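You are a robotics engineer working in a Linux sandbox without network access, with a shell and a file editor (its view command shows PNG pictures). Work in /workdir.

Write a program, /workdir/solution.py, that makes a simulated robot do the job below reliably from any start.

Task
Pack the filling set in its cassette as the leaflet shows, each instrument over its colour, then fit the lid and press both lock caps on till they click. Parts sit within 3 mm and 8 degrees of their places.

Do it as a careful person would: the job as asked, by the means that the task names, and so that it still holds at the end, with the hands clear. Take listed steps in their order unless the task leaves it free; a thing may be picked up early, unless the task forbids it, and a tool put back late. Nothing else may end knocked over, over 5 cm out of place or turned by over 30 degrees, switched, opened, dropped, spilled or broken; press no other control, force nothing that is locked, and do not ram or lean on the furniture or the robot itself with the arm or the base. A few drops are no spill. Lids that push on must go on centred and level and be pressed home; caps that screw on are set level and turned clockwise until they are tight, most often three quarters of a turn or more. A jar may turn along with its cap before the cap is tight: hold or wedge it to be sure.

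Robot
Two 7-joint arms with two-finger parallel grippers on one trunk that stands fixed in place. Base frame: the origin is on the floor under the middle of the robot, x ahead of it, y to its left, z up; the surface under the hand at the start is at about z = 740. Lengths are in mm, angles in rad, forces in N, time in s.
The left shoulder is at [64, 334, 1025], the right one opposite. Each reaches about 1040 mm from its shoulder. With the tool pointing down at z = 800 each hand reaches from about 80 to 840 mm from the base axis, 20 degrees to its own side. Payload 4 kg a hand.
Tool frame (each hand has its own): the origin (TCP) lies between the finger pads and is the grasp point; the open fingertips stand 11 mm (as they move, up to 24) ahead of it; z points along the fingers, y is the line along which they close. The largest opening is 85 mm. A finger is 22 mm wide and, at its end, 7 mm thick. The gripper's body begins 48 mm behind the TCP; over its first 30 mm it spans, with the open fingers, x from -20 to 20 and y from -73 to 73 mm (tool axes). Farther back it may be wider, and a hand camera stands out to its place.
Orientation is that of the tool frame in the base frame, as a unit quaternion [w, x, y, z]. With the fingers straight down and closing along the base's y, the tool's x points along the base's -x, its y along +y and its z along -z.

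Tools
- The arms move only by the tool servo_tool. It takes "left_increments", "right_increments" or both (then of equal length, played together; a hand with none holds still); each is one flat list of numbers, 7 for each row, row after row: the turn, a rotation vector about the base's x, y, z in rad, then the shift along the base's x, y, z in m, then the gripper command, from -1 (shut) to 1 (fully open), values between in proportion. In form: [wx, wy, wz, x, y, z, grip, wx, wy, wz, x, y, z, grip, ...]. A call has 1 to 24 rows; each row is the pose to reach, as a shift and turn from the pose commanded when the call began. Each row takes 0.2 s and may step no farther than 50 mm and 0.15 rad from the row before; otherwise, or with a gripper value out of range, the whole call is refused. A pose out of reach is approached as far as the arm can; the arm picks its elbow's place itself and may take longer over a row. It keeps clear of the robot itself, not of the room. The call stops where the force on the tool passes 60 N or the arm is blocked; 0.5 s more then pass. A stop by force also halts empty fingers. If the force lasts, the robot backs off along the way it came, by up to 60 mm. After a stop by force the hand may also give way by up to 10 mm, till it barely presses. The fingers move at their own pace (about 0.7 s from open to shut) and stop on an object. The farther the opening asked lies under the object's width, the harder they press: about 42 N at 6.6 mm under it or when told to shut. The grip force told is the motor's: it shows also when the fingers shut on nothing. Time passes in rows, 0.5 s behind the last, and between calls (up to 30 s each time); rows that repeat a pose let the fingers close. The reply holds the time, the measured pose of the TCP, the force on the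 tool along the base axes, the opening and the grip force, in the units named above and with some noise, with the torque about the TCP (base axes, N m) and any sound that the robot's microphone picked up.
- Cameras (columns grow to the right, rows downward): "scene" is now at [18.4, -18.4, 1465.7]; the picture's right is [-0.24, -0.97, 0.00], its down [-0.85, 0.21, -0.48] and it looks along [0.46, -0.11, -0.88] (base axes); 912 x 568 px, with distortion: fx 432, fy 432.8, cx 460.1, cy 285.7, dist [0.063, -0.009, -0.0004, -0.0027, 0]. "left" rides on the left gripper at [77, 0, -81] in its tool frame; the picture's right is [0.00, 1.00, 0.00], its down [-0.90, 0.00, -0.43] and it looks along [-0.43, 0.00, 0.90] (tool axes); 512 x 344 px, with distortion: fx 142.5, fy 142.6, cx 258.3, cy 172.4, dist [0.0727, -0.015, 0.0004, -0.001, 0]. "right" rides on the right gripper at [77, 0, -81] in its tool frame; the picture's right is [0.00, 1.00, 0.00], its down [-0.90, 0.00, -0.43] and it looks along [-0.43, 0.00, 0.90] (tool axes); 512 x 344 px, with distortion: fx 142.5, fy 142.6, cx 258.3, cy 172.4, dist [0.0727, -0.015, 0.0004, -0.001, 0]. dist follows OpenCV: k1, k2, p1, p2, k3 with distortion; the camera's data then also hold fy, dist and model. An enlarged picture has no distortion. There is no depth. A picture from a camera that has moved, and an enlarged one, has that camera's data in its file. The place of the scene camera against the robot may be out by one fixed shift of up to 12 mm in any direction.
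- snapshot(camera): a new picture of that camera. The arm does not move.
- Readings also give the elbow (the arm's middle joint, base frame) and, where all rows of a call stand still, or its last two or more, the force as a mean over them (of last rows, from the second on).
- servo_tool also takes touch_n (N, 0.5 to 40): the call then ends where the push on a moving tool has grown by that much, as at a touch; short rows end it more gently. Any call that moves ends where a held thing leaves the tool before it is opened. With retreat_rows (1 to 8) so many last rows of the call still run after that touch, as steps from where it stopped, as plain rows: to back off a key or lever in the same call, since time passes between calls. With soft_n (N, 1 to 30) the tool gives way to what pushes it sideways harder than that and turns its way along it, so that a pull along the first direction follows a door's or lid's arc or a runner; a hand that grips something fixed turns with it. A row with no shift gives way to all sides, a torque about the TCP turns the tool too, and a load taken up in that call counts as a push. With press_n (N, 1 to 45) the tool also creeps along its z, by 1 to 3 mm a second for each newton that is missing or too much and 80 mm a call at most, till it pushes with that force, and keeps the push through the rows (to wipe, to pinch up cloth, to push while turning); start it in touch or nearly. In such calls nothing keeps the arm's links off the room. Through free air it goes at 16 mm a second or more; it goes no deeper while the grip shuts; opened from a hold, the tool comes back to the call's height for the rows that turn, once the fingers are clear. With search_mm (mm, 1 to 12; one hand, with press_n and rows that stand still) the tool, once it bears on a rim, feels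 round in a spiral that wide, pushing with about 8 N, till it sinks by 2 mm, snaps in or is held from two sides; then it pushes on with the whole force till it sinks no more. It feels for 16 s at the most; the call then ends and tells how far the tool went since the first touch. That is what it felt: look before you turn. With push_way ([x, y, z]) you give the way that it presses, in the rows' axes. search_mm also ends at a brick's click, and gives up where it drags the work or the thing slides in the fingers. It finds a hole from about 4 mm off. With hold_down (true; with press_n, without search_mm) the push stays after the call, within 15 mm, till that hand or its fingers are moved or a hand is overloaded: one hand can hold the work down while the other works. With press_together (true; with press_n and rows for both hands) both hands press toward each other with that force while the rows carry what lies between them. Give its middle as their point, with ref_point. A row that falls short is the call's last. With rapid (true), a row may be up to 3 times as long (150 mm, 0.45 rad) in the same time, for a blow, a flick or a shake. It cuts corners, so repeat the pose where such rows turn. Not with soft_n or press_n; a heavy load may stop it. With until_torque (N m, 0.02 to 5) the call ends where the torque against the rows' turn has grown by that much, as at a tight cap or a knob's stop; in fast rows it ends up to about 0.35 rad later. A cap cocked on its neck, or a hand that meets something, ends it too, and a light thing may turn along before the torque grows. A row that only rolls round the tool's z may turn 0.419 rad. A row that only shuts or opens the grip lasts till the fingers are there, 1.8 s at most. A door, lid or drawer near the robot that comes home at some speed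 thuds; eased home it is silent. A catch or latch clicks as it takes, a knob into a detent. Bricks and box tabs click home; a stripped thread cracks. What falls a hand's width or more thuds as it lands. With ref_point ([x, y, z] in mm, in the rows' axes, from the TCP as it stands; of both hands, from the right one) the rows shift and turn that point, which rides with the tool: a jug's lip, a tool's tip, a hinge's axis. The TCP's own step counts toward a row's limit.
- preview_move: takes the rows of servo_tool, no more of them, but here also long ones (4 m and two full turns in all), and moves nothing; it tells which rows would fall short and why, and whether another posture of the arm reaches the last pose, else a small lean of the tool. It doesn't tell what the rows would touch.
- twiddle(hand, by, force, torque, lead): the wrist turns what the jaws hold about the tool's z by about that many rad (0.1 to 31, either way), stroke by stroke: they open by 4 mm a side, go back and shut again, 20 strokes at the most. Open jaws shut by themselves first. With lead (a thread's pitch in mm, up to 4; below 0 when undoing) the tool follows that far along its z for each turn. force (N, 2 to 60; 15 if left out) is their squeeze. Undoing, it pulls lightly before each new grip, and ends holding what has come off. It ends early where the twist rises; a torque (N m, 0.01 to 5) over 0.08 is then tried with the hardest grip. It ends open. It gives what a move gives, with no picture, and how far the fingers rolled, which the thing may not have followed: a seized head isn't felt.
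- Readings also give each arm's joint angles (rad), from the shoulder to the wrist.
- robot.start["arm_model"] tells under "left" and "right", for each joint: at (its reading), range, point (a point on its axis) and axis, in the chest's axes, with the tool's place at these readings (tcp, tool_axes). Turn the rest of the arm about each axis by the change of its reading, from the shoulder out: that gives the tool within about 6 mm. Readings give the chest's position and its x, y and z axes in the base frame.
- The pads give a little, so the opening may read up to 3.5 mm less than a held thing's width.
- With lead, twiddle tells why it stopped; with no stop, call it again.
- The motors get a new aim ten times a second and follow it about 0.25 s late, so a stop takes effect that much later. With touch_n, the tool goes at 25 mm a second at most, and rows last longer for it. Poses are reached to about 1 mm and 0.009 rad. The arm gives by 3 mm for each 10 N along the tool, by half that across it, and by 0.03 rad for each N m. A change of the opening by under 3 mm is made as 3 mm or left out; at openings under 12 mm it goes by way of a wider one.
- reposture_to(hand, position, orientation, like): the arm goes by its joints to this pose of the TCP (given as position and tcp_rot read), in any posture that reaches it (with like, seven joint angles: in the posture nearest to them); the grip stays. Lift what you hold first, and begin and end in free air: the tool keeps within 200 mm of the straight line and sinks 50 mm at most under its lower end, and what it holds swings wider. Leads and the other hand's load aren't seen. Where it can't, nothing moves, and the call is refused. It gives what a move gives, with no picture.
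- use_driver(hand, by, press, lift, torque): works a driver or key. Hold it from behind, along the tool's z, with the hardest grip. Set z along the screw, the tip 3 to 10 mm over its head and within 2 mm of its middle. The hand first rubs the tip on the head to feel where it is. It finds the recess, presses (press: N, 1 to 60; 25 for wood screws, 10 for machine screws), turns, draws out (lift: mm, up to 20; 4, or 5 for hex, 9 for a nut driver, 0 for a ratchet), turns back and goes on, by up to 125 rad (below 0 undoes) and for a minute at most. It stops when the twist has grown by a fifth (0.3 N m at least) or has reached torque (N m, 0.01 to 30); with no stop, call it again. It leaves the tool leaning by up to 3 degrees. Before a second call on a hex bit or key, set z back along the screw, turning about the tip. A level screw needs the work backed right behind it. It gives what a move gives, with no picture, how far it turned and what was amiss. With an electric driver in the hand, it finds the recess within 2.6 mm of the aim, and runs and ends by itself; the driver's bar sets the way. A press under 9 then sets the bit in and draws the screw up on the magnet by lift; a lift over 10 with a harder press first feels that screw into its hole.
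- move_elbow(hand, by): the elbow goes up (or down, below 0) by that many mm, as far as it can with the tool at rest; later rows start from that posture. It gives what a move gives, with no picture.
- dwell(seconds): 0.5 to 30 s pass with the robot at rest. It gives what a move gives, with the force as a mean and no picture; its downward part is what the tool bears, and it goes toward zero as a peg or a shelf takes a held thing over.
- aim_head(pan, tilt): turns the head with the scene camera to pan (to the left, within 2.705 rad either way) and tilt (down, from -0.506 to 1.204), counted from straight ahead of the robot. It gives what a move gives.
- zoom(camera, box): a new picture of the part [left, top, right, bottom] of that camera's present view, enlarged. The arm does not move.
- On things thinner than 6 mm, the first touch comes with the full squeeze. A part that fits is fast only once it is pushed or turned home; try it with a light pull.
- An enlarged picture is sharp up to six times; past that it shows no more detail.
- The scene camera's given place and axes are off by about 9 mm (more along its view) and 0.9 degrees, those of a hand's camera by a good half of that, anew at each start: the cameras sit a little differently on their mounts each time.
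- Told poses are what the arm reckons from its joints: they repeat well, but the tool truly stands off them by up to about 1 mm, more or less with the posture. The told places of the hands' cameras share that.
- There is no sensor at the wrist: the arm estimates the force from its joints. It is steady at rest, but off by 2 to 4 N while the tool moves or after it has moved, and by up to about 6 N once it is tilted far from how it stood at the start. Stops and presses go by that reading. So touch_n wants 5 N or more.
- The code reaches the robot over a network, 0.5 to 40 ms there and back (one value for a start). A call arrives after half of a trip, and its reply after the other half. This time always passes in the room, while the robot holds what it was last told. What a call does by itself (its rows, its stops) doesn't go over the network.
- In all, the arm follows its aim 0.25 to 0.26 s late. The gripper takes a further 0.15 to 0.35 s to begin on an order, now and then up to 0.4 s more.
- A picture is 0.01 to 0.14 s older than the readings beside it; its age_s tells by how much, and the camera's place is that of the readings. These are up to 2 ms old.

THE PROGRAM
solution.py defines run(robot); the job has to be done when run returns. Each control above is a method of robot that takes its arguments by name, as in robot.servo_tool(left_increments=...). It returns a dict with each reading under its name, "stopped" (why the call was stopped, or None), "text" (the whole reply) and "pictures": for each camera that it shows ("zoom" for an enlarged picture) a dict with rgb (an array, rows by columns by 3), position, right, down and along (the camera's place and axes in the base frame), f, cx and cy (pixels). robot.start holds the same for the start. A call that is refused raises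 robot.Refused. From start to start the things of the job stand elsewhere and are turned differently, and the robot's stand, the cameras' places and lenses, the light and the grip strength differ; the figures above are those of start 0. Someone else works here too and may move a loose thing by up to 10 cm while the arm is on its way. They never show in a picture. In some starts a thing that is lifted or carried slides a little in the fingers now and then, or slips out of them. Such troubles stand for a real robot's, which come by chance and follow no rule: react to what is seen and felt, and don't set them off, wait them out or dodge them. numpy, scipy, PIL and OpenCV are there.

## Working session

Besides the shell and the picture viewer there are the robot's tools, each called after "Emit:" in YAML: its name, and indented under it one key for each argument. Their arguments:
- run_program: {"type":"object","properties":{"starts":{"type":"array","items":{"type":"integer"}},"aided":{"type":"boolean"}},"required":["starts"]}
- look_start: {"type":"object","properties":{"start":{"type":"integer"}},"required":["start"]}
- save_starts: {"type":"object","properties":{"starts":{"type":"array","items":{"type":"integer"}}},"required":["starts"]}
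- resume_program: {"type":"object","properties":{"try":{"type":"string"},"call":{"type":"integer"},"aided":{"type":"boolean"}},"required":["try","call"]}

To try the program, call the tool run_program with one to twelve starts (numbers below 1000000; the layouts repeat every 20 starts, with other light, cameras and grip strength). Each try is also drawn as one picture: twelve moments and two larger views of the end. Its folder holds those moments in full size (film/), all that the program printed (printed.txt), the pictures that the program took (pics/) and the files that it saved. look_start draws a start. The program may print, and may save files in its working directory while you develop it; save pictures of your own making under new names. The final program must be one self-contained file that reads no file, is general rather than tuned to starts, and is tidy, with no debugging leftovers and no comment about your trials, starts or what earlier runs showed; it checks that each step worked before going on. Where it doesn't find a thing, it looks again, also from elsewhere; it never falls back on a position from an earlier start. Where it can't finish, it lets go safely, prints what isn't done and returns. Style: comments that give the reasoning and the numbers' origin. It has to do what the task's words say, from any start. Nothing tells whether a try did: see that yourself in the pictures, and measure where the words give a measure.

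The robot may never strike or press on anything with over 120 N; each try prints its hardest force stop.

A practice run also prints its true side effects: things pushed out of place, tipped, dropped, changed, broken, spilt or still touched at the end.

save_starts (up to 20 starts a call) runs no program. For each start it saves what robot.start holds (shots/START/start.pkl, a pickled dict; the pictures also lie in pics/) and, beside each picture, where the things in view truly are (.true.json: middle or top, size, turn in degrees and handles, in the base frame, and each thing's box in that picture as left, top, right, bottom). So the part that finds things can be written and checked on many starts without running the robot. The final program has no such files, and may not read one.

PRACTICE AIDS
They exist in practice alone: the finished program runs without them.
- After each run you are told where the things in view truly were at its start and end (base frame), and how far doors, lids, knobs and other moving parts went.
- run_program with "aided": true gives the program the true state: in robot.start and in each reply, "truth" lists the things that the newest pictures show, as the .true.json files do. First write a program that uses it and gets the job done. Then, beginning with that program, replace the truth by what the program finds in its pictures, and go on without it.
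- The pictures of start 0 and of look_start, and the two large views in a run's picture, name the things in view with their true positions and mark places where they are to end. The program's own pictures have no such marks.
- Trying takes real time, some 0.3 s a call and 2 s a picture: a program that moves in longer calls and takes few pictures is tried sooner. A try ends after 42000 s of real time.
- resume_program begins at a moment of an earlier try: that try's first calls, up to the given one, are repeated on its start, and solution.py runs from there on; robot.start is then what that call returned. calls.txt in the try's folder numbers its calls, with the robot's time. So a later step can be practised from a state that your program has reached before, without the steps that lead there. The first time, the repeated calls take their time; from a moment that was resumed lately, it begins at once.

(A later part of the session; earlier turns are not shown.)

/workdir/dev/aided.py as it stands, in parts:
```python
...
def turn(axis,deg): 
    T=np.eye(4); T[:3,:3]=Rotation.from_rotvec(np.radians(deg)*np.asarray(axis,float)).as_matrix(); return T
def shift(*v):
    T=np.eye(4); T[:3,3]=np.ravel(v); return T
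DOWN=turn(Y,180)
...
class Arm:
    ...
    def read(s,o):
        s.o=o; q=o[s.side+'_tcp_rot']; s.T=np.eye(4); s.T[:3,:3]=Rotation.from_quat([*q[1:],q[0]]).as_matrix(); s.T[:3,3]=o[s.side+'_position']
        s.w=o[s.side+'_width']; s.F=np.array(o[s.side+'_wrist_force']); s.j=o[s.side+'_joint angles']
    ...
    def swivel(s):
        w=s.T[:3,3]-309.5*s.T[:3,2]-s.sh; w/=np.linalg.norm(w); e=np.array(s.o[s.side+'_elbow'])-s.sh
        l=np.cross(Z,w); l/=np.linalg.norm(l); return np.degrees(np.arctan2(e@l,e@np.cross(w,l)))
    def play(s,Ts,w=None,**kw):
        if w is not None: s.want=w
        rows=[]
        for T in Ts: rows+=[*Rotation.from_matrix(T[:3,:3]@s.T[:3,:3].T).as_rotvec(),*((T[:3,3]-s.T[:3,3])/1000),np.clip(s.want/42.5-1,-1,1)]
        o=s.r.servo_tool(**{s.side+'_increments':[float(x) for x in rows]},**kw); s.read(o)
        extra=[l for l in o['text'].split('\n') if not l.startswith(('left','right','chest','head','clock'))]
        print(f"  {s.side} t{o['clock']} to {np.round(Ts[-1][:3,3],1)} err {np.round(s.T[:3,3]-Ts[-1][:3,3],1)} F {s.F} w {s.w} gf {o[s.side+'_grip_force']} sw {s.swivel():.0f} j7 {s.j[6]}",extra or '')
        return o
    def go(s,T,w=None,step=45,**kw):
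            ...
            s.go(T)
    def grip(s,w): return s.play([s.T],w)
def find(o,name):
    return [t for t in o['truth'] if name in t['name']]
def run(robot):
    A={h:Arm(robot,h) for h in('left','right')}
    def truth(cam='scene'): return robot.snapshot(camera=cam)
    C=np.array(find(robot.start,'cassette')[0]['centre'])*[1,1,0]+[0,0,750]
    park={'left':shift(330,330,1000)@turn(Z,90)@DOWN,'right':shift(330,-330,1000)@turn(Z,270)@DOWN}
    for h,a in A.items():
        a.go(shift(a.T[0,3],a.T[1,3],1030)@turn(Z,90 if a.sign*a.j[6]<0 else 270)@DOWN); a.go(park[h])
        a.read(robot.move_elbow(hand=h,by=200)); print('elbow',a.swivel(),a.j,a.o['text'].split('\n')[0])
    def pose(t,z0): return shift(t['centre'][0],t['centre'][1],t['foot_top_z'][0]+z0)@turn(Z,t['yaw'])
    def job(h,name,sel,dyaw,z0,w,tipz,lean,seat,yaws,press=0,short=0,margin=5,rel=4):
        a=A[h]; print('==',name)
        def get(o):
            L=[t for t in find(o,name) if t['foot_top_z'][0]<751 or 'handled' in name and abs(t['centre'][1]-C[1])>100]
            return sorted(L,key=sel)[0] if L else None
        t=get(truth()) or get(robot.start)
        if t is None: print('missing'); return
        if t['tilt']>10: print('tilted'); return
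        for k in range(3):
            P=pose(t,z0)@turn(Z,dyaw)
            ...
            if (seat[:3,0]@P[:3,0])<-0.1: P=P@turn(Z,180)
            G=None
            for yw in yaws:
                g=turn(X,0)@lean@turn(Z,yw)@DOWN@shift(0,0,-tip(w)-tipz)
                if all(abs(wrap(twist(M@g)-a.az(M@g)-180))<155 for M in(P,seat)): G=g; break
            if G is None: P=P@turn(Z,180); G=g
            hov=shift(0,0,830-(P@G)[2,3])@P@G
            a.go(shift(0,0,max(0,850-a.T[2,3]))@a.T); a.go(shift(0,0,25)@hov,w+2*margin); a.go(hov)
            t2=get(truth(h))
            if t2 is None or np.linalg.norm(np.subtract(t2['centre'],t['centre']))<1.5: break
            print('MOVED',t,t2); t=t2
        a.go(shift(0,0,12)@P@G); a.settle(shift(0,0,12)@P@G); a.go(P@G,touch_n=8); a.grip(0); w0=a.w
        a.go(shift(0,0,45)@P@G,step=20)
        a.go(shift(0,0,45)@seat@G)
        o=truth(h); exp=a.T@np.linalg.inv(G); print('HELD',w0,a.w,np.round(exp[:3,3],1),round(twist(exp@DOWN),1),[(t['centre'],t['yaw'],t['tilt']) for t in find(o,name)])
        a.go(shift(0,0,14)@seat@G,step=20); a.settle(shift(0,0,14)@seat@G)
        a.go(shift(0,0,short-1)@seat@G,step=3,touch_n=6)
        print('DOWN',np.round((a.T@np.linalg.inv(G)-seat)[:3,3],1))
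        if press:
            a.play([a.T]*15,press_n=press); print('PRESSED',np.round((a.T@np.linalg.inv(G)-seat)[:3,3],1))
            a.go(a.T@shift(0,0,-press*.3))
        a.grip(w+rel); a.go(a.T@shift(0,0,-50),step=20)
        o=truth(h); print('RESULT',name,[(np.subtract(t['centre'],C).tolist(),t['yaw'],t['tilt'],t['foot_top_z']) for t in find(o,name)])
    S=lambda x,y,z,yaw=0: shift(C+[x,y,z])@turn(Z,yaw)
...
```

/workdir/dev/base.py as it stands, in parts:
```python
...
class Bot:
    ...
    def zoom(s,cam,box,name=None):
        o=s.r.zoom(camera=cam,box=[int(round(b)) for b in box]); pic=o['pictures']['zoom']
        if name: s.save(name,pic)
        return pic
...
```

```bash
cd /workdir && cat dev/base.py && cat dev/meas.py && cat dev/mont.py && cat dev/cal5.py
```

```text
import numpy as np, cv2, pickle, time
from scipy.spatial.transform import Rotation as Rot

DOWN = np.array([[-1.,0,0],[0,1,0],[0,0,-1]])
def rz(a): return Rot.from_euler('z',a,degrees=True).as_matrix()
def ry(a): return Rot.from_euler('y',a,degrees=True).as_matrix()
def rx(a): return Rot.from_euler('x',a,degrees=True).as_matrix()
def qm(q): return Rot.from_quat([q[1],q[2],q[3],q[0]]).as_matrix()
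class Bot:
    def __init__(s,robot):
        s.r=robot; s.last=robot.start
        s.p={h:np.array(robot.start[h+'_position'],float) for h in('left','right')}
        s.R={h:qm(robot.start[h+'_tcp_rot']) for h in('left','right')}
        s.g={h:robot.start[h+'_width']/42.5-1 for h in('left','right')}
        s.g={h:float(np.clip(v,-1,1)) for h,v in s.g.items()}
        s.n=0
    def move(s,h,p=None,R=None,w=None,step=40,hold=1,quiet=False,**kw):
        p=s.p[h] if p is None else np.array(p,float); R=s.R[h] if R is None else R
        g=s.g[h] if w is None else float(np.clip(w/42.5-1,-1,1))
        d=p-s.p[h]; rv=Rot.from_matrix(R@s.R[h].T).as_rotvec()
        n=max(1,int(np.ceil(max(np.linalg.norm(d)/step,np.linalg.norm(rv)/0.14))))
        fr=[(i+1)/n for i in range(n)]+[1.0]*hold
        f0=0
        while fr:
            ch,fr=fr[:24],fr[24:]
            rows=[]
            for f in ch: rows+=list(rv*(f-f0))+list(d*(f-f0)/1000)+[g]
            f0=ch[-1]
            o=s.r.servo_tool(**{h+'_increments':[float(x) for x in rows]},**kw)
            s.last=o
            if o['stopped']: break
        s.g[h]=g
        if o['stopped'] or kw.get('press_n'):
            s.p[h]=np.array(o[h+'_position'],float); s.R[h]=qm(o[h+'_tcp_rot'])
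        else:
            s.p[h]=p; s.R[h]=R
        if not quiet: print(h,'->',np.round(p,1),'got',o[h+'_position'],o[h+'_tcp_rot'],'F',o[h+'_wrist_force'],'w',o[h+'_width'],o[h+'_grip_force'],o['stopped'],'t',o['clock'])
        return o
    def save(s,name,pic):
        pickle.dump(pic,open(name+'.pkl','wb'))
        cv2.imwrite(name+'.png',pic['rgb'][...,::-1])
    def zoom(s,cam,box,name=None):
        o=s.r.zoom(camera=cam,box=[int(round(b)) for b in box]); pic=o['pictures']['zoom']
        if name: s.save(name,pic)
        return pic
    def snap(s,cam,name=None):
        o=s.r.snapshot(camera=cam); pic=o['pictures'][cam]
        if name: s.save(name,pic)
        return pic
def project(pic,P):
    P=np.asarray(P,float)-pic['position']
    x=P@pic['right']/(P@pic['along']); y=P@pic['down']/(P@pic['along'])
    if pic.get('dist') is not None:
        k1,k2,p1,p2,k3=pic['dist']; r2=x*x+y*y; c=1+k1*r2+k2*r2*r2+k3*r2**3
        x,y=x*c+2*p1*x*y+p2*(r2+2*x*x),y*c+p1*(r2+2*y*y)+2*p2*x*y
    return np.stack([pic['f']*x+pic['cx'],pic.get('fy',pic['f'])*y+pic['cy']],-1)
def tool(yaw,pitch=0): return rz(yaw)@DOWN@ry(pitch)
def cam_now(b,h):
    p0=b.r.start['pictures'][h]
    R0=qm(b.r.start[h+'_tcp_rot']); t0=np.array(b.r.start[h+'_position'])
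    o=b.last; R=qm(o[h+'_tcp_rot']); t=np.array(o[h+'_position'])
    M=R@R0.T
    c=dict(p0); c['position']=t+M@(p0['position']-t0)
    for k in('right','down','along'): c[k]=M@p0[k]
    return c
def zoom_at(b,h,P,mag,name=None):
    c=cam_now(b,h); u=project(c,P); H,W=c['rgb'].shape[:2]
    w,hh=W/mag/2,H/mag/2
    u=np.clip(u,[w,hh],[W-w,H-hh])
    o=b.r.zoom(camera=h,box=[int(round(x)) for x in(u[0]-w,u[1]-hh,u[0]+w,u[1]+hh)])
    pic=dict(o['pictures']['zoom']); o=b.last; pic['tcp']=o[h+'_position']; pic['q']=o[h+'_tcp_rot']; pic['width']=o[h+'_width']; pic['hand']=h
    if name: b.save(name,pic)
    return pic
import numpy as np, cv2, pickle
from scipy.spatial.transform import Rotation as Rot
from scipy.optimize import least_squares
from scipy.ndimage import map_coordinates, gaussian_filter
def qm(q): return Rot.from_quat([q[1],q[2],q[3],q[0]]).as_matrix()
def load(p): return pickle.load(open(p+'.pkl','rb'))
class V:
    def __init__(s,pic,mount=np.zeros(6)):
        s.pic=pic; s.rgb=pic['rgb']; s.f=pic['f']; s.c=np.array([pic['cx'],pic['cy']])
        M=np.array([pic['right'],pic['down'],pic['along']]).T
        u,_,vt=np.linalg.svd(M); s.M0=u@vt; s.C0=np.array(pic['position'])
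        s.set(mount)
    def set(s,m):
        s.M=s.M0@Rot.from_rotvec(m[3:6]).as_matrix(); s.C=s.C0+s.M0@m[:3]; return s
    def proj(s,P):
        q=(np.asarray(P,float)-s.C)@s.M
        return s.f*q[...,:2]/q[...,2:]+s.c
    def ray(s,u):
        u=np.asarray(u,float); d=np.concatenate([(u-s.c)/s.f,np.ones(u.shape[:-1]+(1,))],-1)@s.M.T
        return d
    def plane(s,u,val,ax=2):
        d=s.ray(u); return s.C+d*((val-s.C[ax])/d[...,ax])[...,None]
    def ortho(s,x0,x1,y0,y1,z,res=10):
        # picture up=+x, left=+y
        X,Y=np.meshgrid(np.arange(x1,x0,-1/res),np.arange(y1,y0,-1/res),indexing='ij')
        u=s.proj(np.stack([X,Y,np.full_like(X,z)],-1)).astype(np.float32)
        return cv2.remap(s.rgb,u[...,0],u[...,1],cv2.INTER_CUBIC)
def edges(v,P,T,r):
    u=v.proj(P); t=v.proj(P+0.1*T)-u; t/=np.linalg.norm(t,axis=1,keepdims=True); n=np.stack([-t[:,1],t[:,0]],1)
    k=np.arange(-r-1,r+1.01,0.25); g=u[:,None]+k[None,:,None]*n[:,None]
    im=gaussian_filter(v.rgb.astype(float),(0.8,0.8,0))
    pr=np.stack([map_coordinates(im[...,c],[g[...,1],g[...,0]],order=3,mode='nearest') for c in range(3)],-1)
    d=np.linalg.norm(pr[:,4:]-pr[:,:-4],axis=2); kk=k[2:-2]
    i=np.clip(d.argmax(1),1,len(kk)-2); a,b,c=[d[np.arange(len(i)),i+j] for j in(-1,0,1)]
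    o=kk[i]+0.25*np.clip(0.5*(a-c)/(a-2*b+c-1e-9),-1,1)
    H,W=im.shape[:2]; ok=(u[:,0]>r+2)&(u[:,0]<W-r-3)&(u[:,1]>r+2)&(u[:,1]<H-r-3)&(b>6)
    return u+o[:,None]*n,n,ok
def rect(cx,cy,sx,sy,z,n=5):
    P=[];T=[]
    for f in np.linspace(-.38,.38,n):
        for s in(-.5,.5):
            P+=[[cx+f*sx,cy+s*sy,z],[cx+s*sx,cy+f*sy,z]];T+=[[1,0,0],[0,1,0]]
    return np.array(P,float),np.array(T,float)
def grid(v,x0,x1,y0,y1,z,o=(0,0),res=12,gain=1.0,step=5):
    im=v.ortho(o[0]+x0,o[0]+x1,o[1]+y0,o[1]+y1,z,res).astype(float)
    im=np.clip(255*(im/np.percentile(im,99.5))**0.7*gain,0,255).astype(np.uint8).copy()
    H,W=im.shape[:2]
    for x in range(int(np.ceil(x0)),int(x1)+1):
        r=int(round((x1-x)*res)); cv2.line(im,(0,r),(10 if x%step==0 else 4,r),(255,255,0),1)
        if x%step==0:
            cv2.putText(im,str(x),(12,r+4),0,0.35,(255,255,0),1)
            for y in range(int(np.ceil(y0)),int(y1)+1):
                if y%step==0: cv2.circle(im,(int(round((y1-y)*res)),r),1,(255,0,0),-1)
    for y in range(int(np.ceil(y0)),int(y1)+1):
        c=int(round((y1-y)*res)); cv2.line(im,(c,0),(c,10 if y%step==0 else 4),(255,255,0),1)
        if y%step==0: cv2.putText(im,str(y),(c-8,22),0,0.35,(255,255,0),1)
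    return im
def sheet(ims,out,cols):
    H=max(i.shape[0] for i in ims);W=max(i.shape[1] for i in ims)
    rows=(len(ims)+cols-1)//cols; M=np.zeros((H*rows,W*cols,3),np.uint8)
    for k,i in enumerate(ims): M[k//cols*H:k//cols*H+i.shape[0],k%cols*W:k%cols*W+i.shape[1]]=i
    cv2.imwrite(out,M[...,::-1])
def gridp(v,o,a,b,a0,a1,b0,b1,res=12,step=5):
    """plane through o; a runs right, b runs up"""
    o,a,b=[np.array(t,float) for t in(o,a,b)]
    B,A=np.meshgrid(np.arange(b1,b0,-1/res),np.arange(a0,a1,1/res),indexing='ij')
    u=v.proj(o+A[...,None]*a+B[...,None]*b).astype(np.float32)
    im=cv2.remap(v.rgb,u[...,0],u[...,1],cv2.INTER_CUBIC).astype(float)
    im=np.clip(255*(im/np.percentile(im,99.5))**0.6,0,255).astype(np.uint8).copy()
    for y in range(int(np.ceil(b0)),int(b1)+1):
        r=int(round((b1-y)*res)); cv2.line(im,(0,r),(10 if y%step==0 else 4,r),(255,255,0),1)
        if y%step==0:
            cv2.putText(im,str(y),(12,r+4),0,0.35,(255,255,0),1)
            for x in range(int(np.ceil(a0)),int(a1)+1):
                if x%step==0: cv2.circle(im,(int(round((x-a0)*res)),r),1,(255,0,0),-1)
    for x in range(int(np.ceil(a0)),int(a1)+1):
        c=int(round((x-a0)*res)); cv2.line(im,(c,0),(c,10 if x%step==0 else 4),(255,255,0),1)
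        if x%step==0: cv2.putText(im,str(x),(c-8,22),0,0.35,(255,255,0),1)
    return im
import sys,cv2,numpy as np,os
# usage: mont.py out cols scale files...
out,cols,sc=sys.argv[1],int(sys.argv[2]),float(sys.argv[3]); fs=sys.argv[4:]
ims=[cv2.imread(f) for f in fs]
ims=[cv2.resize(i,None,fx=sc,fy=sc,interpolation=cv2.INTER_AREA if sc<1 else cv2.INTER_CUBIC) for i in ims]
H=max(i.shape[0] for i in ims);W=max(i.shape[1] for i in ims)
rows=(len(ims)+cols-1)//cols
M=np.zeros((H*rows,W*cols,3),np.uint8)
for k,i in enumerate(ims):
    i=i.copy(); cv2.putText(i,os.path.basename(fs[k])[:-4],(3,14),0,0.5,(0,255,255),1)
    M[k//cols*H:k//cols*H+i.shape[0],k%cols*W:k%cols*W+i.shape[1]]=i
cv2.imwrite(out,M)
from meas import *
MR=np.array([1.4,.8,1.5,.0025,-.0007,-.0085]); ML=np.array([0.8,2.07,0,-.0087,.0045,-.0023])
def G(n):
    p=load('runs/005_start11/'+n); return V(p,MR if p['hand']=='right' else ML)
O=np.array([473.6,-34.1])
```

View /workdir/start0/pics/000_scene.png

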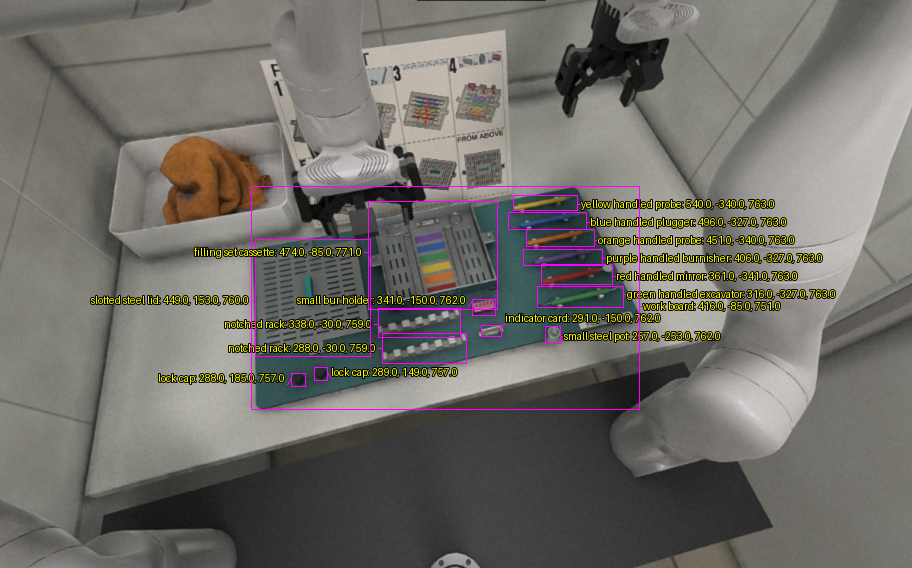

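View /workdir/runs/006_start11/film.png

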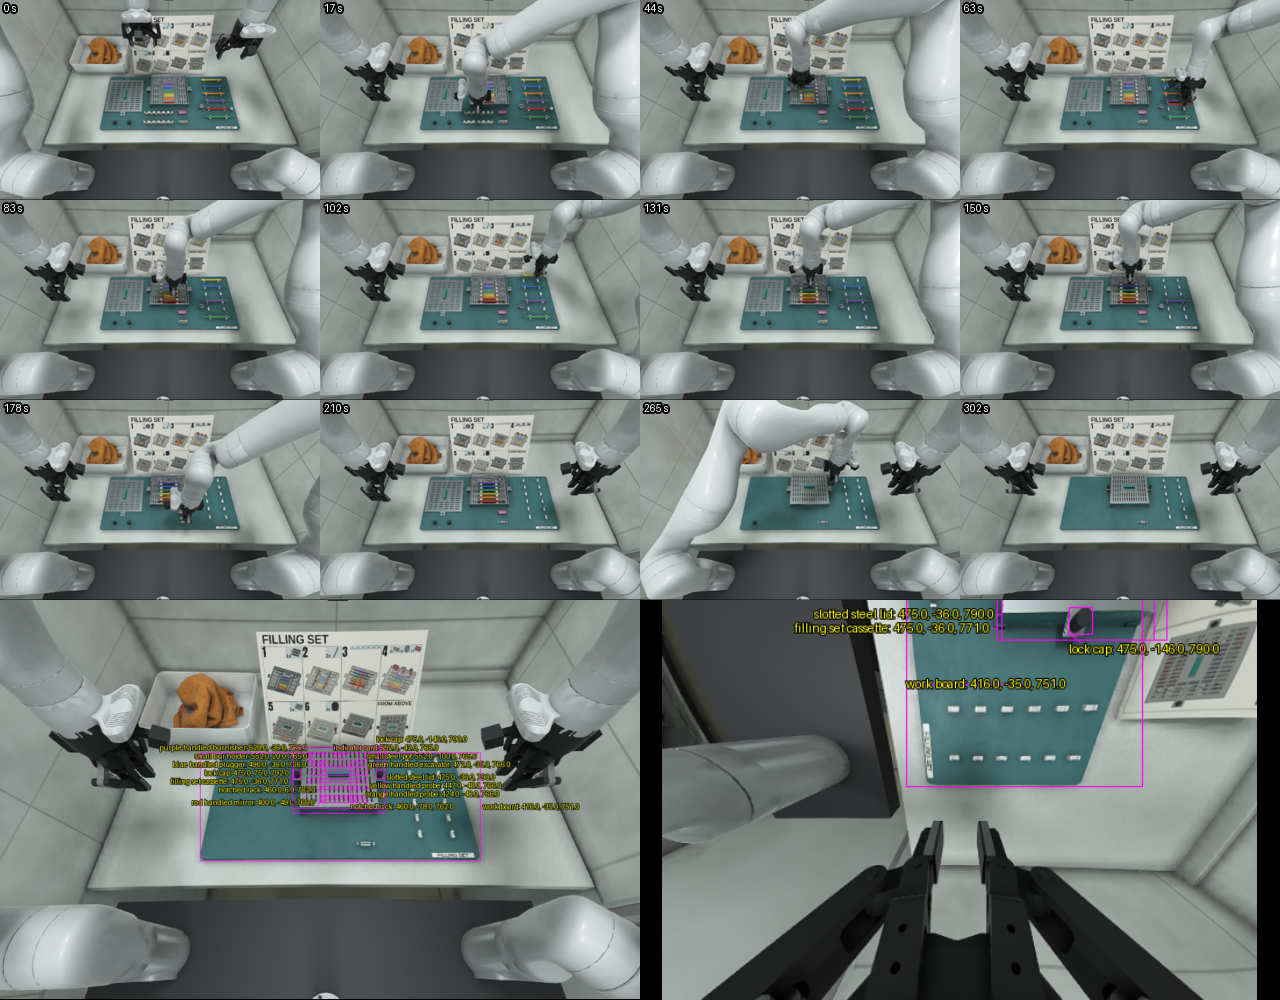

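```bash
cd /workdir && ls runs/005_start11 runs/004_start11 | head -150; cat t_true.py; cat shots/11/pics/000_scene.true.json | head -60
```

```text
runs/004_start11:
bur.pkl
bur.png
bur2.pkl
bur2.png
c0.pkl
c0.png
c1.pkl
c1.png
c2.pkl
c2.png
c3.pkl
c3.png
c4.pkl
c4.png
c5.pkl
c5.png
calls.txt
cap.pkl
cap.png
card.pkl
card.png
card2.pkl
card2.png
chan.pkl
chan.png
cradle.pkl
cradle.png
film
film.png
fing0.pkl
fing0.png
fing20.pkl
fing20.png
fing40.pkl
fing40.png
fing85.pkl
fing85.png
full.pkl
full.png
hold.pkl
hold.png
hold2.pkl
hold2.png
pics
pin.pkl
pin.png
pin2.pkl
pin2.png
pot.pkl
pot.png
printed.txt
rack.pkl
rack.png
rack2.pkl
rack2.png
ring.pkl
ring.png
ring2.pkl
ring2.png
slot.pkl
slot.png
slot2.pkl
slot2.png
solution.py

runs/005_start11:
Lc0.pkl
Lc0.png
Lc1.pkl
Lc1.png
Lc2.pkl
Lc2.png
Lc3.pkl
Lc3.png
blue_t.pkl
blue_t.png
bur_s.pkl
bur_s.png
bur_t.pkl
bur_t.png
c0.pkl
c0.png
c1.pkl
c1.png
c2.pkl
c2.png
c3.pkl
c3.png
c4.pkl
c4.png
calls.txt
cap_s.pkl
cap_s.png
card_e.pkl
card_e.png
card_s.pkl
card_s.png
card_t.pkl
card_t.png
chanA_a.pkl
chanA_a.png
chanA_b.pkl
chanA_b.png
chanA_t.pkl
chanA_t.png
chanB_a.pkl
chanB_a.png
chanB_b.pkl
chanB_b.png
chanB_t.pkl
chanB_t.png
cradle_e.pkl
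cradle_e.png
cradle_s.pkl
cradle_s.png
film
film.png
fing10.pkl
fing10.png
fing20.pkl
fing20.png
fing40.pkl
fing40.png
fing60.pkl
fing60.png
fing85.pkl
fing85.png
green_t.pkl
green_t.png
handle_s.pkl
handle_s.png
handle_t.pkl
handle_t.png
hold_a.pkl
hold_a.png
hold_b.pkl
hold_b.png
hold_t.pkl
hold_t.png
lid0.pkl
lid0.png
lid1.pkl
lid1.png
lid2.pkl
lid2.png
orange_t.pkl
orange_t.png
pics
pinL_a.pkl
import json,pickle
import numpy as np
for s in range(20):
    L=[];seen=set()
    for c in ['scene','left','right']:
        for t in json.load(open(f'shots/{s}/pics/000_{c}.true.json'))['things']:
            k=(t['name'],tuple(t['centre']))
            if k in seen: continue
            seen.add(k); L.append(t)
    d=pickle.load(open(f'shots/{s}/start.pkl','rb'))
    c=[t for t in L if 'cassette' in t['name']][0]
    o=np.array(c['centre'])*[1,1,0]
    P=d['pictures']
    print('---',s,'cass',c['centre'],c['yaw'],'scene',P['scene']['position'],P['scene']['f'],P['scene']['rgb'].shape[:2],'hand',P['left']['f'],P['right']['f'],P['left']['rgb'].shape[:2], P['left'].get('model'))
    out=[]
    for t in sorted(L,key=lambda t:t['name']):
        n=t['name'].split()[-1]
        if n in('cassette','board'): continue
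        if 'handled' in t['name']:
            if abs(t['yaw']+90)<1: continue
        r=(np.array(t['centre'])-o).astype(int)
        out.append(f"{n}({r[0]},{r[1]},{r[2]}|{t['yaw']:.0f}{' tilt %s'%t['tilt'] if t['tilt'] else ''})")
    print('    ',' '.join(out))
{"time_s": 0.0, "things": [{"name": "small bur holder", "centre": [341.0, -100.0, 762.0], "size": [40.0, 18.0, 25.0], "yaw": -90.0, "tilt": 0, "foot_top_z": [750.0, 775.0], "box": [508, 315, 531, 326]}, {"name": "small steel pot", "centre": [370.0, -198.0, 762.0], "size": [22.0, 22.0, 24.0], "yaw": 0.0, "tilt": 0, "foot_top_z": [750.0, 774.0], "box": [565, 296, 580, 312]}, {"name": "indicator card", "centre": [291.0, -100.0, 762.0], "size": [36.0, 2.0, 24.0], "yaw": -90.0, "tilt": 0, "foot_top_z": [750.0, 774.0], "box": [511, 343, 533, 348]}, {"name": "notched rack", "centre": [338.0, 20.0, 759.0], "size": [12.0, 146.0, 19.0], "yaw": 0.0, "tilt": 0, "foot_top_z": [750.0, 769.0], "box": [411, 316, 494, 326]}, {"name": "notched rack", "centre": [288.0, 20.0, 759.0], "size": [12.0, 146.0, 19.0], "yaw": 0.0, "tilt": 0, "foot_top_z": [750.0, 769.0], "box": [409, 343, 494, 353]}, {"name": "red handled mirror", "centre": [361.0, -291.0, 763.0], "size": [138.0, 19.0, 9.0], "yaw": -90.0, "tilt": 0, "foot_top_z": [758.0, 767.0], "box": [585, 304, 665, 314]}, {"name": "orange handled probe", "centre": [451.0, -290.0, 763.0], "size": [137.0, 9.0, 9.0], "yaw": -90.0, "tilt": 0, "foot_top_z": [758.0, 767.0], "box": [578, 264, 654, 268]}, {"name": "yellow handled probe", "centre": [540.0, -289.0, 763.0], "size": [135.0, 12.0, 9.0], "yaw": -90.0, "tilt": 0, "foot_top_z": [758.0, 767.0], "box": [572, 225, 643, 231]}, {"name": "green handled excavator", "centre": [316.0, -277.0, 763.0], "size": [162.0, 9.0, 9.0], "yaw": -90.0,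 "tilt": 0, "foot_top_z": [758.0, 767.0], "box": [574, 329, 672, 336]}, {"name": "blue handled plugger", "centre": [496.0, -277.0, 763.0], "size": [160.0, 9.0, 9.0], "yaw": -90.0, "tilt": 0, "foot_top_z": [758.0, 767.0], "box": [563, 244, 648, 249]}, {"name": "purple handled burnisher", "centre": [406.0, -277.0, 763.0], "size": [157.0, 9.0, 9.0], "yaw": -90.0, "tilt": 0, "foot_top_z": [758.0, 767.0], "box": [570, 284, 658, 290]}, {"name": "slotted steel lid", "centre": [449.0, 203.0, 760.0], "size": [244.0, 190.0, 21.0], "yaw": 0.0, "tilt": 0, "foot_top_z": [750.0, 771.0], "box": [297, 219, 410, 330]}, {"name": "lock cap", "centre": [288.0, 235.0, 757.0], "size": [18.0, 18.0, 15.0], "yaw": -90.0, "tilt": 0, "foot_top_z": [750.0, 765.0], "box": [320, 343, 333, 356]}, {"name": "lock cap", "centre": [288.0, 165.0, 757.0], "size": [18.0, 18.0, 15.0], "yaw": -90.0, "tilt": 0, "foot_top_z": [750.0, 765.0], "box": [362, 343, 374, 355]}, {"name": "leaflet", "centre": [692.0, -43.0, 873.0], "size": [420.0, 193.0, 265.0], "yaw": -89.0, "tilt": 0, "foot_top_z": [740.0, 1005.0], "box": [368, 42, 611, 213]}, {"name": "filling set cassette", "centre": [474.0, -35.0, 771.0], "size": [244.0, 190.0, 42.0], "yaw": -90.0, "tilt": 0, "foot_top_z": [750.0, 792.0], "box": [417, 212, 546, 304]}]}
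```

```bash
cd /workdir && python t_true.py; cd runs/005_start11; python ../../dev/mont.py ../../pics/m1.png 3 1 c0.png c1.png c2.png c3.png lid0.png lid1.png bur_t.png card_t.png red_t.png; cd ../004_start11;  python ../../dev/mont.py ../../pics/m2.png 3 1 rack.png rack2.png pot.png cap.png cradle.png full.png fing0.png fing20.png fing85.png
```

```text
--- 0 cass [474.0, -85.0, 771.0] -90.0 scene [  18.4  -18.4 1465.7] 432.0 (568, 912) hand 142.5 142.5 (344, 512) radial
     card(-183,-65,762|-90) cap(-186,270,757|-90) cap(-185,234,757|113) rack(-136,55,759|0) rack(-186,55,759|0) lid(-25,238,760|0) holder(-133,-65,762|-90) pot(-217,-168,762|-164)
--- 1 cass [474.0, -35.0, 771.0] -90.0 scene [  20.2    7.9 1465.7] 364.5 (568, 912) hand 142.5 142.5 (344, 512) radial
     card(-183,-65,762|-90) leaflet(228,-4,873|-91) cap(-187,299,757|-105) cap(-193,209,757|37) rack(-136,55,759|0) rack(-186,55,759|0) lid(-4,299,760|-92) holder(-154,160,762|171) pot(-231,39,756|150 tilt 31)
--- 2 cass [474.0, 15.0, 771.0] -90.0 scene [  14.6  -18.5 1462.8] 356.3 (568, 912) hand 142.5 142.5 (344, 512) radial
     card(-183,-65,762|-90) leaflet(221,-24,873|-90) cap(-186,270,757|-90) cap(-186,200,757|-90) rack(-136,55,759|0) rack(-186,55,759|0) lid(-25,238,760|0) holder(-133,-65,762|-90) pot(-197,-152,762|-27)
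--- 3 cass [524.0, -85.0, 771.0] -90.0 scene [  24.5   -7.6 1469.6] 441.9 (568, 912) hand 142.5 142.5 (344, 512) radial
     card(-183,-65,762|-90) cap(-186,270,757|-90) cap(-184,229,757|26) rack(-136,55,759|0) rack(-176,96,759|-8) lid(-25,238,760|0) holder(-122,-84,762|95) pot(-216,-187,762|30)
--- 4 cass [574.0, -85.0, 771.0] -90.0 scene [  25.3  -17.8 1472. ] 344.3 (568, 912) hand 142.5 142.5 (344, 512) radial
     card(-183,-65,762|-90) cap(-184,235,757|-42) cap(-189,160,757|-170) rack(-136,55,759|0) rack(-186,55,759|0) lid(-25,238,760|0) holder(-133,-65,762|-90) pot(-203,-188,762|43)
--- 5 cass [524.0, 15.0, 771.0] -90.0 scene [  24.4   -6.1 1469.4] 328.1 (568, 912) hand 142.5 142.5 (344, 512) radial
     card(-183,-65,762|-90) cap(-197,240,757|-105) cap(-186,200,757|-90) rack(-136,55,759|0) rack(-195,44,759|10) lid(-25,238,760|0) holder(-133,-65,762|-90) pot(-14,-152,762|-27)
--- 6 cass [524.0, 15.0, 771.0] -90.0 scene [  24.6   10.3 1469.9] 431.9 (568, 912) hand 142.5 142.5 (344, 512) radial
     card(-183,-65,762|-90) cap(-171,208,757|4) cap(-184,157,757|-148) rack(-136,55,759|0) rack(-186,55,759|0) lid(-25,238,760|0) holder(-133,-65,762|-90) pot(-206,-185,762|2)
--- 7 cass [524.0, -85.0, 771.0] -90.0 scene [  15.7  -12.4 1462.5] 414.9 (568, 912) hand 142.5 142.5 (344, 512) radial
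     card(-183,-65,762|-90) cap(-186,270,757|-90) cap(-193,228,757|14) rack(-136,55,759|0) rack(-186,55,759|0) lid(-25,238,760|0) holder(-133,-65,762|-90) pot(-204,-118,762|-23)
--- 8 cass [524.0, -85.0, 771.0] -90.0 scene [  23.3  -10.1 1468.8] 371.3 (568, 912) hand 142.5 142.5 (344, 512) radial
     card(-183,-65,762|-90) cap(-183,256,757|101) cap(-173,207,757|-63) rack(-136,55,759|0) rack(-186,55,759|0) lid(-25,238,760|0) holder(-149,-72,762|-135) pot(-231,-68,756|-33 tilt 33)
--- 9 cass [474.0, -35.0, 771.0] -90.0 scene [   8.5   -7.8 1456.9] 431.2 (568, 912) hand 142.5 142.5 (344, 512) radial
     card(-183,-65,762|-90) leaflet(229,-46,873|-90) cap(-170,267,757|13) cap(-186,200,757|-90) rack(-136,55,759|0) rack(-186,55,759|0) lid(-25,238,760|0) holder(-141,-102,762|-75) pot(-214,-100,762|161)
--- 10 cass [474.0, -35.0, 771.0] -90.0 scene [  20.6    4.6 1465.9] 421.3 (568, 912) hand 142.5 142.5 (344, 512) radial
     card(-183,-65,762|-90) cap(-186,270,757|-90) cap(-186,200,757|-90) rack(-136,55,759|0) rack(-186,55,759|0) lid(-25,238,760|0) holder(-133,-65,762|-90) pot(-248,-125,751|-91 tilt 91)
--- 11 cass [474.0, -35.0, 771.0] -90.0 scene [ 2.1700e+01 -9.0000e-01  1.4667e+03] 422.4 (568, 912) hand 142.5 142.5 (344, 512) radial
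     card(-183,-65,762|-90) leaflet(218,-8,873|-89) cap(-186,270,757|-90) cap(-186,200,757|-90) rack(-136,55,759|0) rack(-186,55,759|0) lid(-25,238,760|0) holder(-133,-65,762|-90) pot(-104,-163,762|0)
--- 12 cass [474.0, -35.0, 771.0] -90.0 scene [-1001.1   386.4  2273.8] 748.7 (568, 912) hand 142.5 142.5 (344, 512) radial
     card(-183,-65,762|-90) leaflet(223,2,873|-91) cap(-186,270,757|-90) cap(-175,179,757|-95) rack(-136,55,759|0) rack(-186,55,759|0) lid(-25,238,760|0) holder(-133,-65,762|-90) pot(-209,-160,762|45)
--- 13 cass [474.0, -35.0, 771.0] -90.0 scene [ 2.1500e+01 -2.0000e-01  1.4665e+03] 465.3 (568, 912) hand 142.5 142.5 (344, 512) radial
     card(-183,-65,762|-90) cap(-190,154,757|93) cap(-177,233,757|-50) rack(-136,55,759|0) rack(-186,55,759|0) lid(-25,238,760|0) holder(-133,-65,762|-90) pot(65,-159,762|156)
--- 14 cass [574.0, 15.0, 771.0] -90.0 scene [  26.4   -8.3 1471.5] 332.5 (568, 912) hand 142.5 142.5 (344, 512) radial
     card(-183,-65,762|-90) cap(-169,253,757|89) cap(-182,168,757|47) rack(-136,55,759|0) rack(-186,55,759|0) lid(-25,238,760|0) holder(-149,-68,762|-5) pot(-257,-150,751|82 tilt 91)
--- 15 cass [474.0, -85.0, 771.0] -90.0 scene [  20.2  -15.4 1466.8] 339.8 (568, 912) hand 142.5 142.5 (344, 512) radial
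     card(-183,-65,762|-90) leaflet(226,7,873|-92) cap(-172,300,757|93) cap(-179,223,757|23) rack(-136,55,759|0) rack(-182,84,759|173) lid(-25,238,760|0) holder(-133,-65,762|-90) pot(-231,-144,756|119 tilt 32)
--- 16 cass [474.0, 15.0, 771.0] -90.0 scene [  20.3   -6.2 1465.7] 372.1 (568, 912) hand 142.5 142.5 (344, 512) radial
     card(-183,-65,762|-90) leaflet(226,-51,873|-89) cap(-195,247,757|93) cap(-186,200,757|-90) rack(-136,55,759|0) rack(-186,55,759|0) lid(-25,238,760|0) holder(-133,-65,762|-90) pot(-191,-173,762|-77)
--- 17 cass [574.0, -35.0, 771.0] -90.0 scene [  25.3   -5.4 1470.1] 440.1 (568, 912) hand 142.5 142.5 (344, 512) radial
     card(-183,-65,762|-90) cap(-173,283,757|-26) cap(-172,184,757|36) rack(-136,55,759|0) rack(-186,55,759|0) lid(-25,238,760|0) holder(-130,-104,762|11) pot(-249,45,751|87 tilt 90)
--- 18 cass [474.0, -35.0, 771.0] -90.0 scene [  23.3    6.6 1468.4] 421.3 (568, 912) hand 142.5 142.5 (344, 512) radial
     card(-183,-65,762|-90) cap(-186,270,757|-90) cap(-181,153,757|-75) rack(-136,55,759|0) rack(-186,55,759|0) lid(-25,238,760|0) holder(-133,-65,762|-90) pot(-196,-150,762|-110)
--- 19 cass [674.0, -35.0, 771.0] -90.0 scene [  34.5   -6.9 1480.2] 329.3 (568, 912) hand 142.5 142.5 (344, 512) radial
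     card(-183,-65,762|-90) cap(-184,292,757|-130) cap(-195,219,757|-136) rack(-136,55,759|0) rack(-186,55,759|0) lid(-28,261,760|179) holder(-133,-65,762|-90) pot(-21,-154,762|66)
```

View /workdir/pics/m1.png

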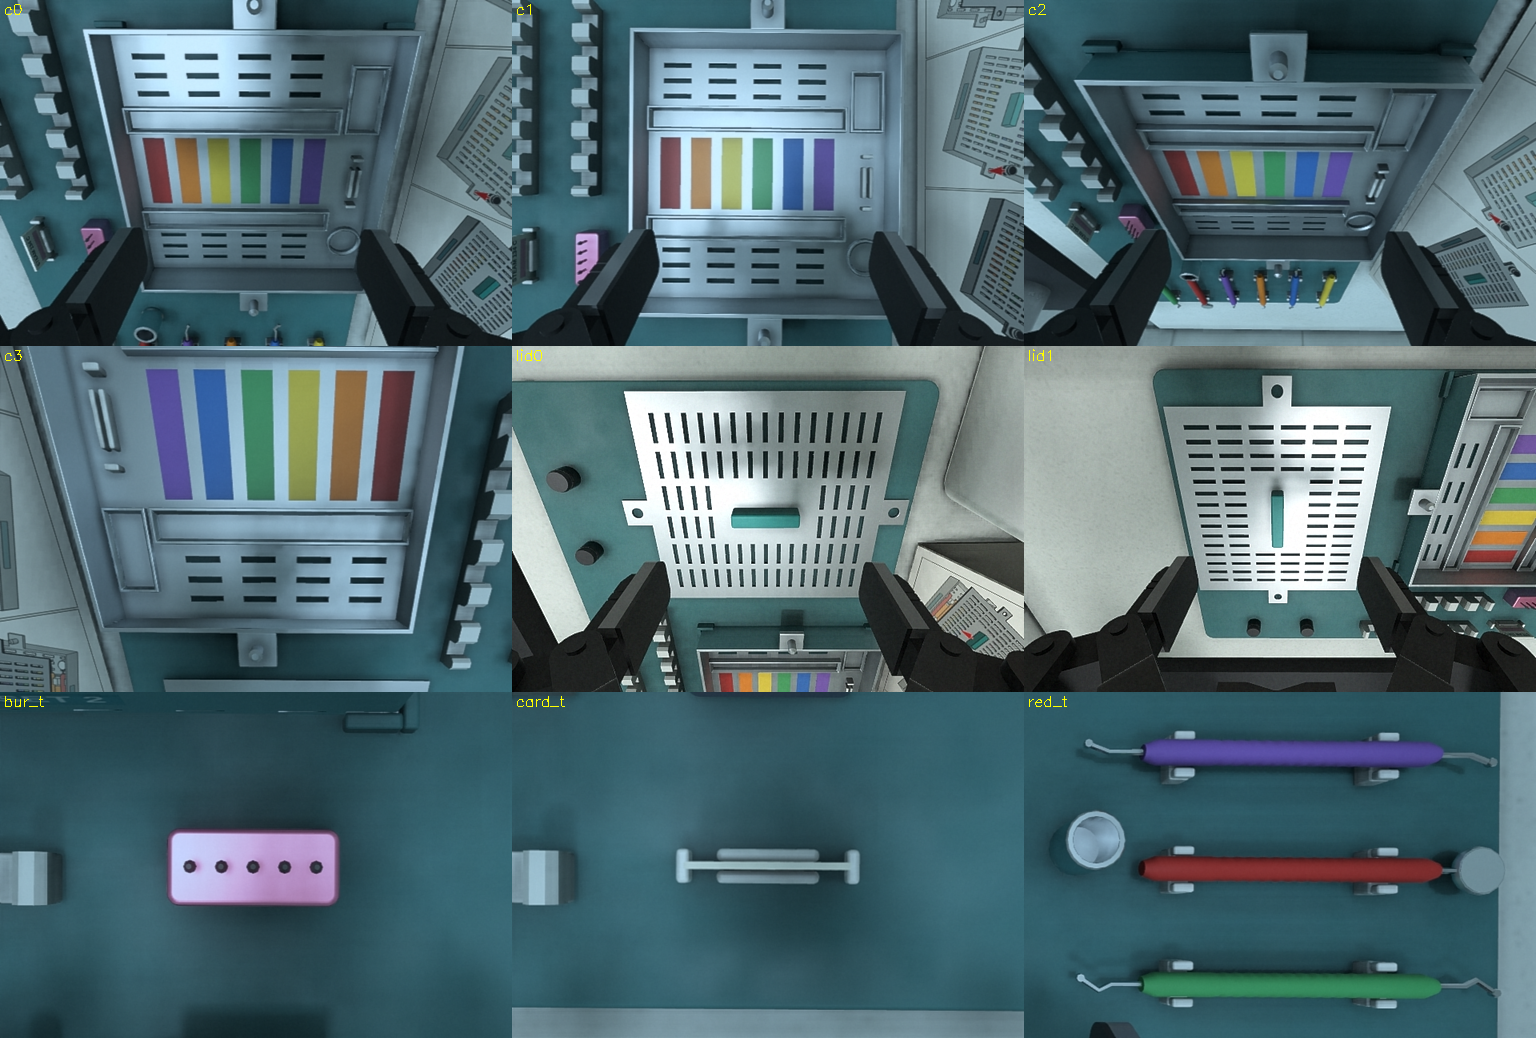

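View /workdir/pics/m2.png

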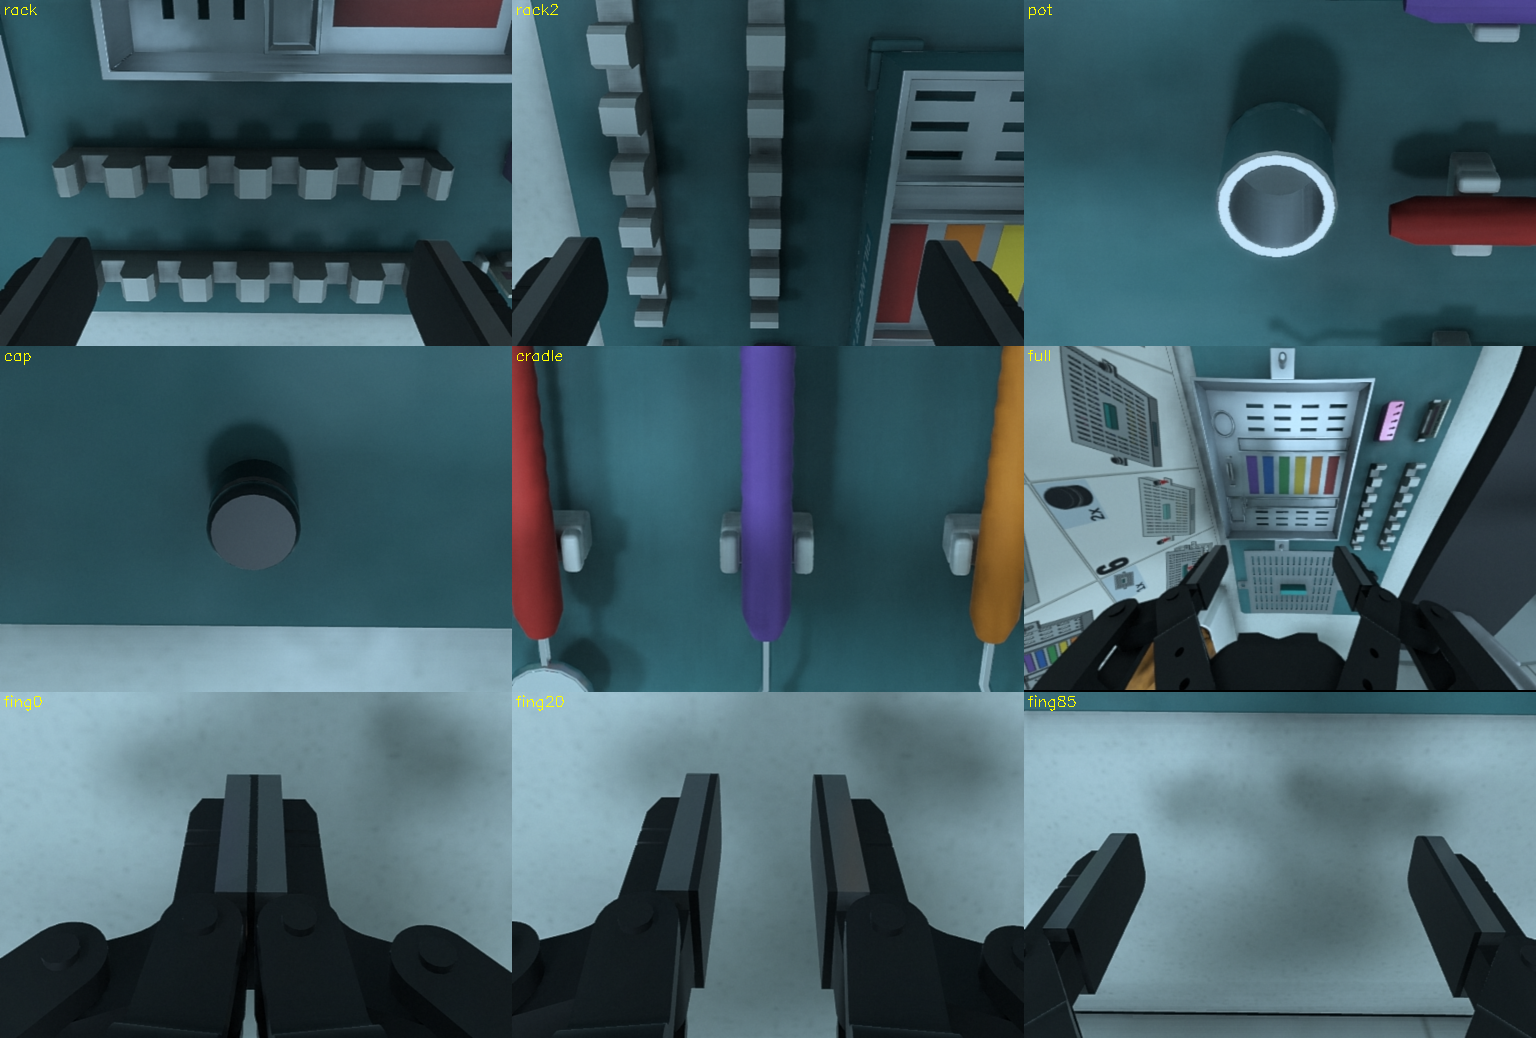

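```bash
cd /workdir && python - <<'E'
s=open('dev/aided.py').read()
s=s.replace("""    def grip(s,w): return s.play([s.T],w)""","""    def grip(s,w): return s.play([s.T],w)
    n=0
    def look(s,P,mag,name):
        p0=s.r.start['pictures'][s.side]
        u0=(np.linalg.inv(s.T)@[*P,1])[:3]-[77,0,-81]; q=np.array([[0,1,0],[-.9026,0,-.4305],[-.4305,0,.9026]])@u0
        x=q[:2]/q[2]; r2=x@x; u=x*(1+.0727*r2-.015*r2*r2)*p0['f']+[p0['cx'],p0['cy']]
        hw=np.array([256,172])/mag; u=np.clip(u,hw,[512,344]-hw)
        o=s.r.zoom(camera=s.side,box=[int(round(v)) for v in(*(u-hw),*(u+hw))])
        pic=dict(o['pictures']['zoom']); pic.update(T=s.T.copy(),width=s.w,hand=s.side,truth=o.get('truth'))
        Arm.n+=1; pickle.dump(pic,open(f'{Arm.n:02d}_{name.split()[0]}.pkl','wb'))
        return o""")
s=s.replace("""        print(f"  {s.side} t""","""        if extra or o['stopped']: print(f"  {s.side} t""")
s=s.replace("t2=get(truth(h))","t2=get(a.look(P[:3,3]+[0,0,10],MAG,'pre'+name))")
s=s.replace("a=A[h]; print('==',name)","a=A[h]; print('==',name); MAG=1.6 if name=='lid' else 2 if name=='rack' or 'handled' in name else 4")
s=s.replace("o=truth(h); exp=","o=a.look((a.T@np.linalg.inv(G))[:3,3],1.6 if MAG<3 else 3,'held'+name); exp=")
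s=s.replace("o=truth(h); print('RESULT'","o=a.look(seat[:3,3],MAG/1.2,'post'+name); print('RESULT'")
s=s.replace("""        a.go(shift(0,0,45)@seat@G)
""","""        w1=a.w; a.go(shift(0,0,45)@seat@G); print('WIDTHS',w0,w1,a.w)
""")
s=s.replace("""            a.play([a.T]*15,press_n=press); print('PRESSED',np.round((a.T@np.linalg.inv(G)-seat)[:3,3],1))
            a.go(a.T@shift(0,0,-press*.3))
""","""            tot=0; z0=a.T[2,3]
            for k in range(12):
                o=a.play([shift(0,0,-1)@a.T,shift(0,0,-2)@a.T,shift(0,0,-2)@a.T,shift(0,0,-2)@a.T]); tot+=2
                print('PRESS',tot,np.round((a.T@np.linalg.inv(G)-seat)[:3,3],1),a.F)
                if 'snap' in o['text'] or 'click' in o['text'] or o['stopped'] or a.F[2]>53: break
            a.go(a.T@shift(0,0,-max(0,tot-(z0-a.T[2,3]))))
""")
s=s.replace("""        a.read(robot.move_elbow(hand=h,by=200)); print('elbow',a.swivel(),a.j,a.o['text'].split('\\n')[0])
""","""        a.go(shift(C+[-60,(1 if h=='left' else -1)*90,250])@turn(Z,90 if h=='left' else 270)@DOWN)
        a.look(C+[-60,(1 if h=='left' else -1)*160,0],1.8,'survey')
        a.go(park[h])
""")
open('dev/aided2.py','w').write(s)
E
cp dev/aided2.py solution.py; grep -n "look\|survey" solution.py | cut -c1-150
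```

```text
53:    def look(s,P,mag,name):
72:        a.look(C+[-60,(1 if h=='left' else -1)*160,0],1.8,'survey')
94:            t2=get(a.look(P[:3,3]+[0,0,10],MAG,'pre'+name))
100:        o=a.look((a.T@np.linalg.inv(G))[:3,3],1.6 if MAG<3 else 3,'held'+name); exp=a.T@np.linalg.inv(G); print('HELD',w0,a.w,np.round(exp[:3,3],1
112:        o=a.look(seat[:3,3],MAG/1.2,'post'+name); print('RESULT',name,[(np.subtract(t['centre'],C).tolist(),t['yaw'],t['tilt'],t['foot_top_z']) fo
```

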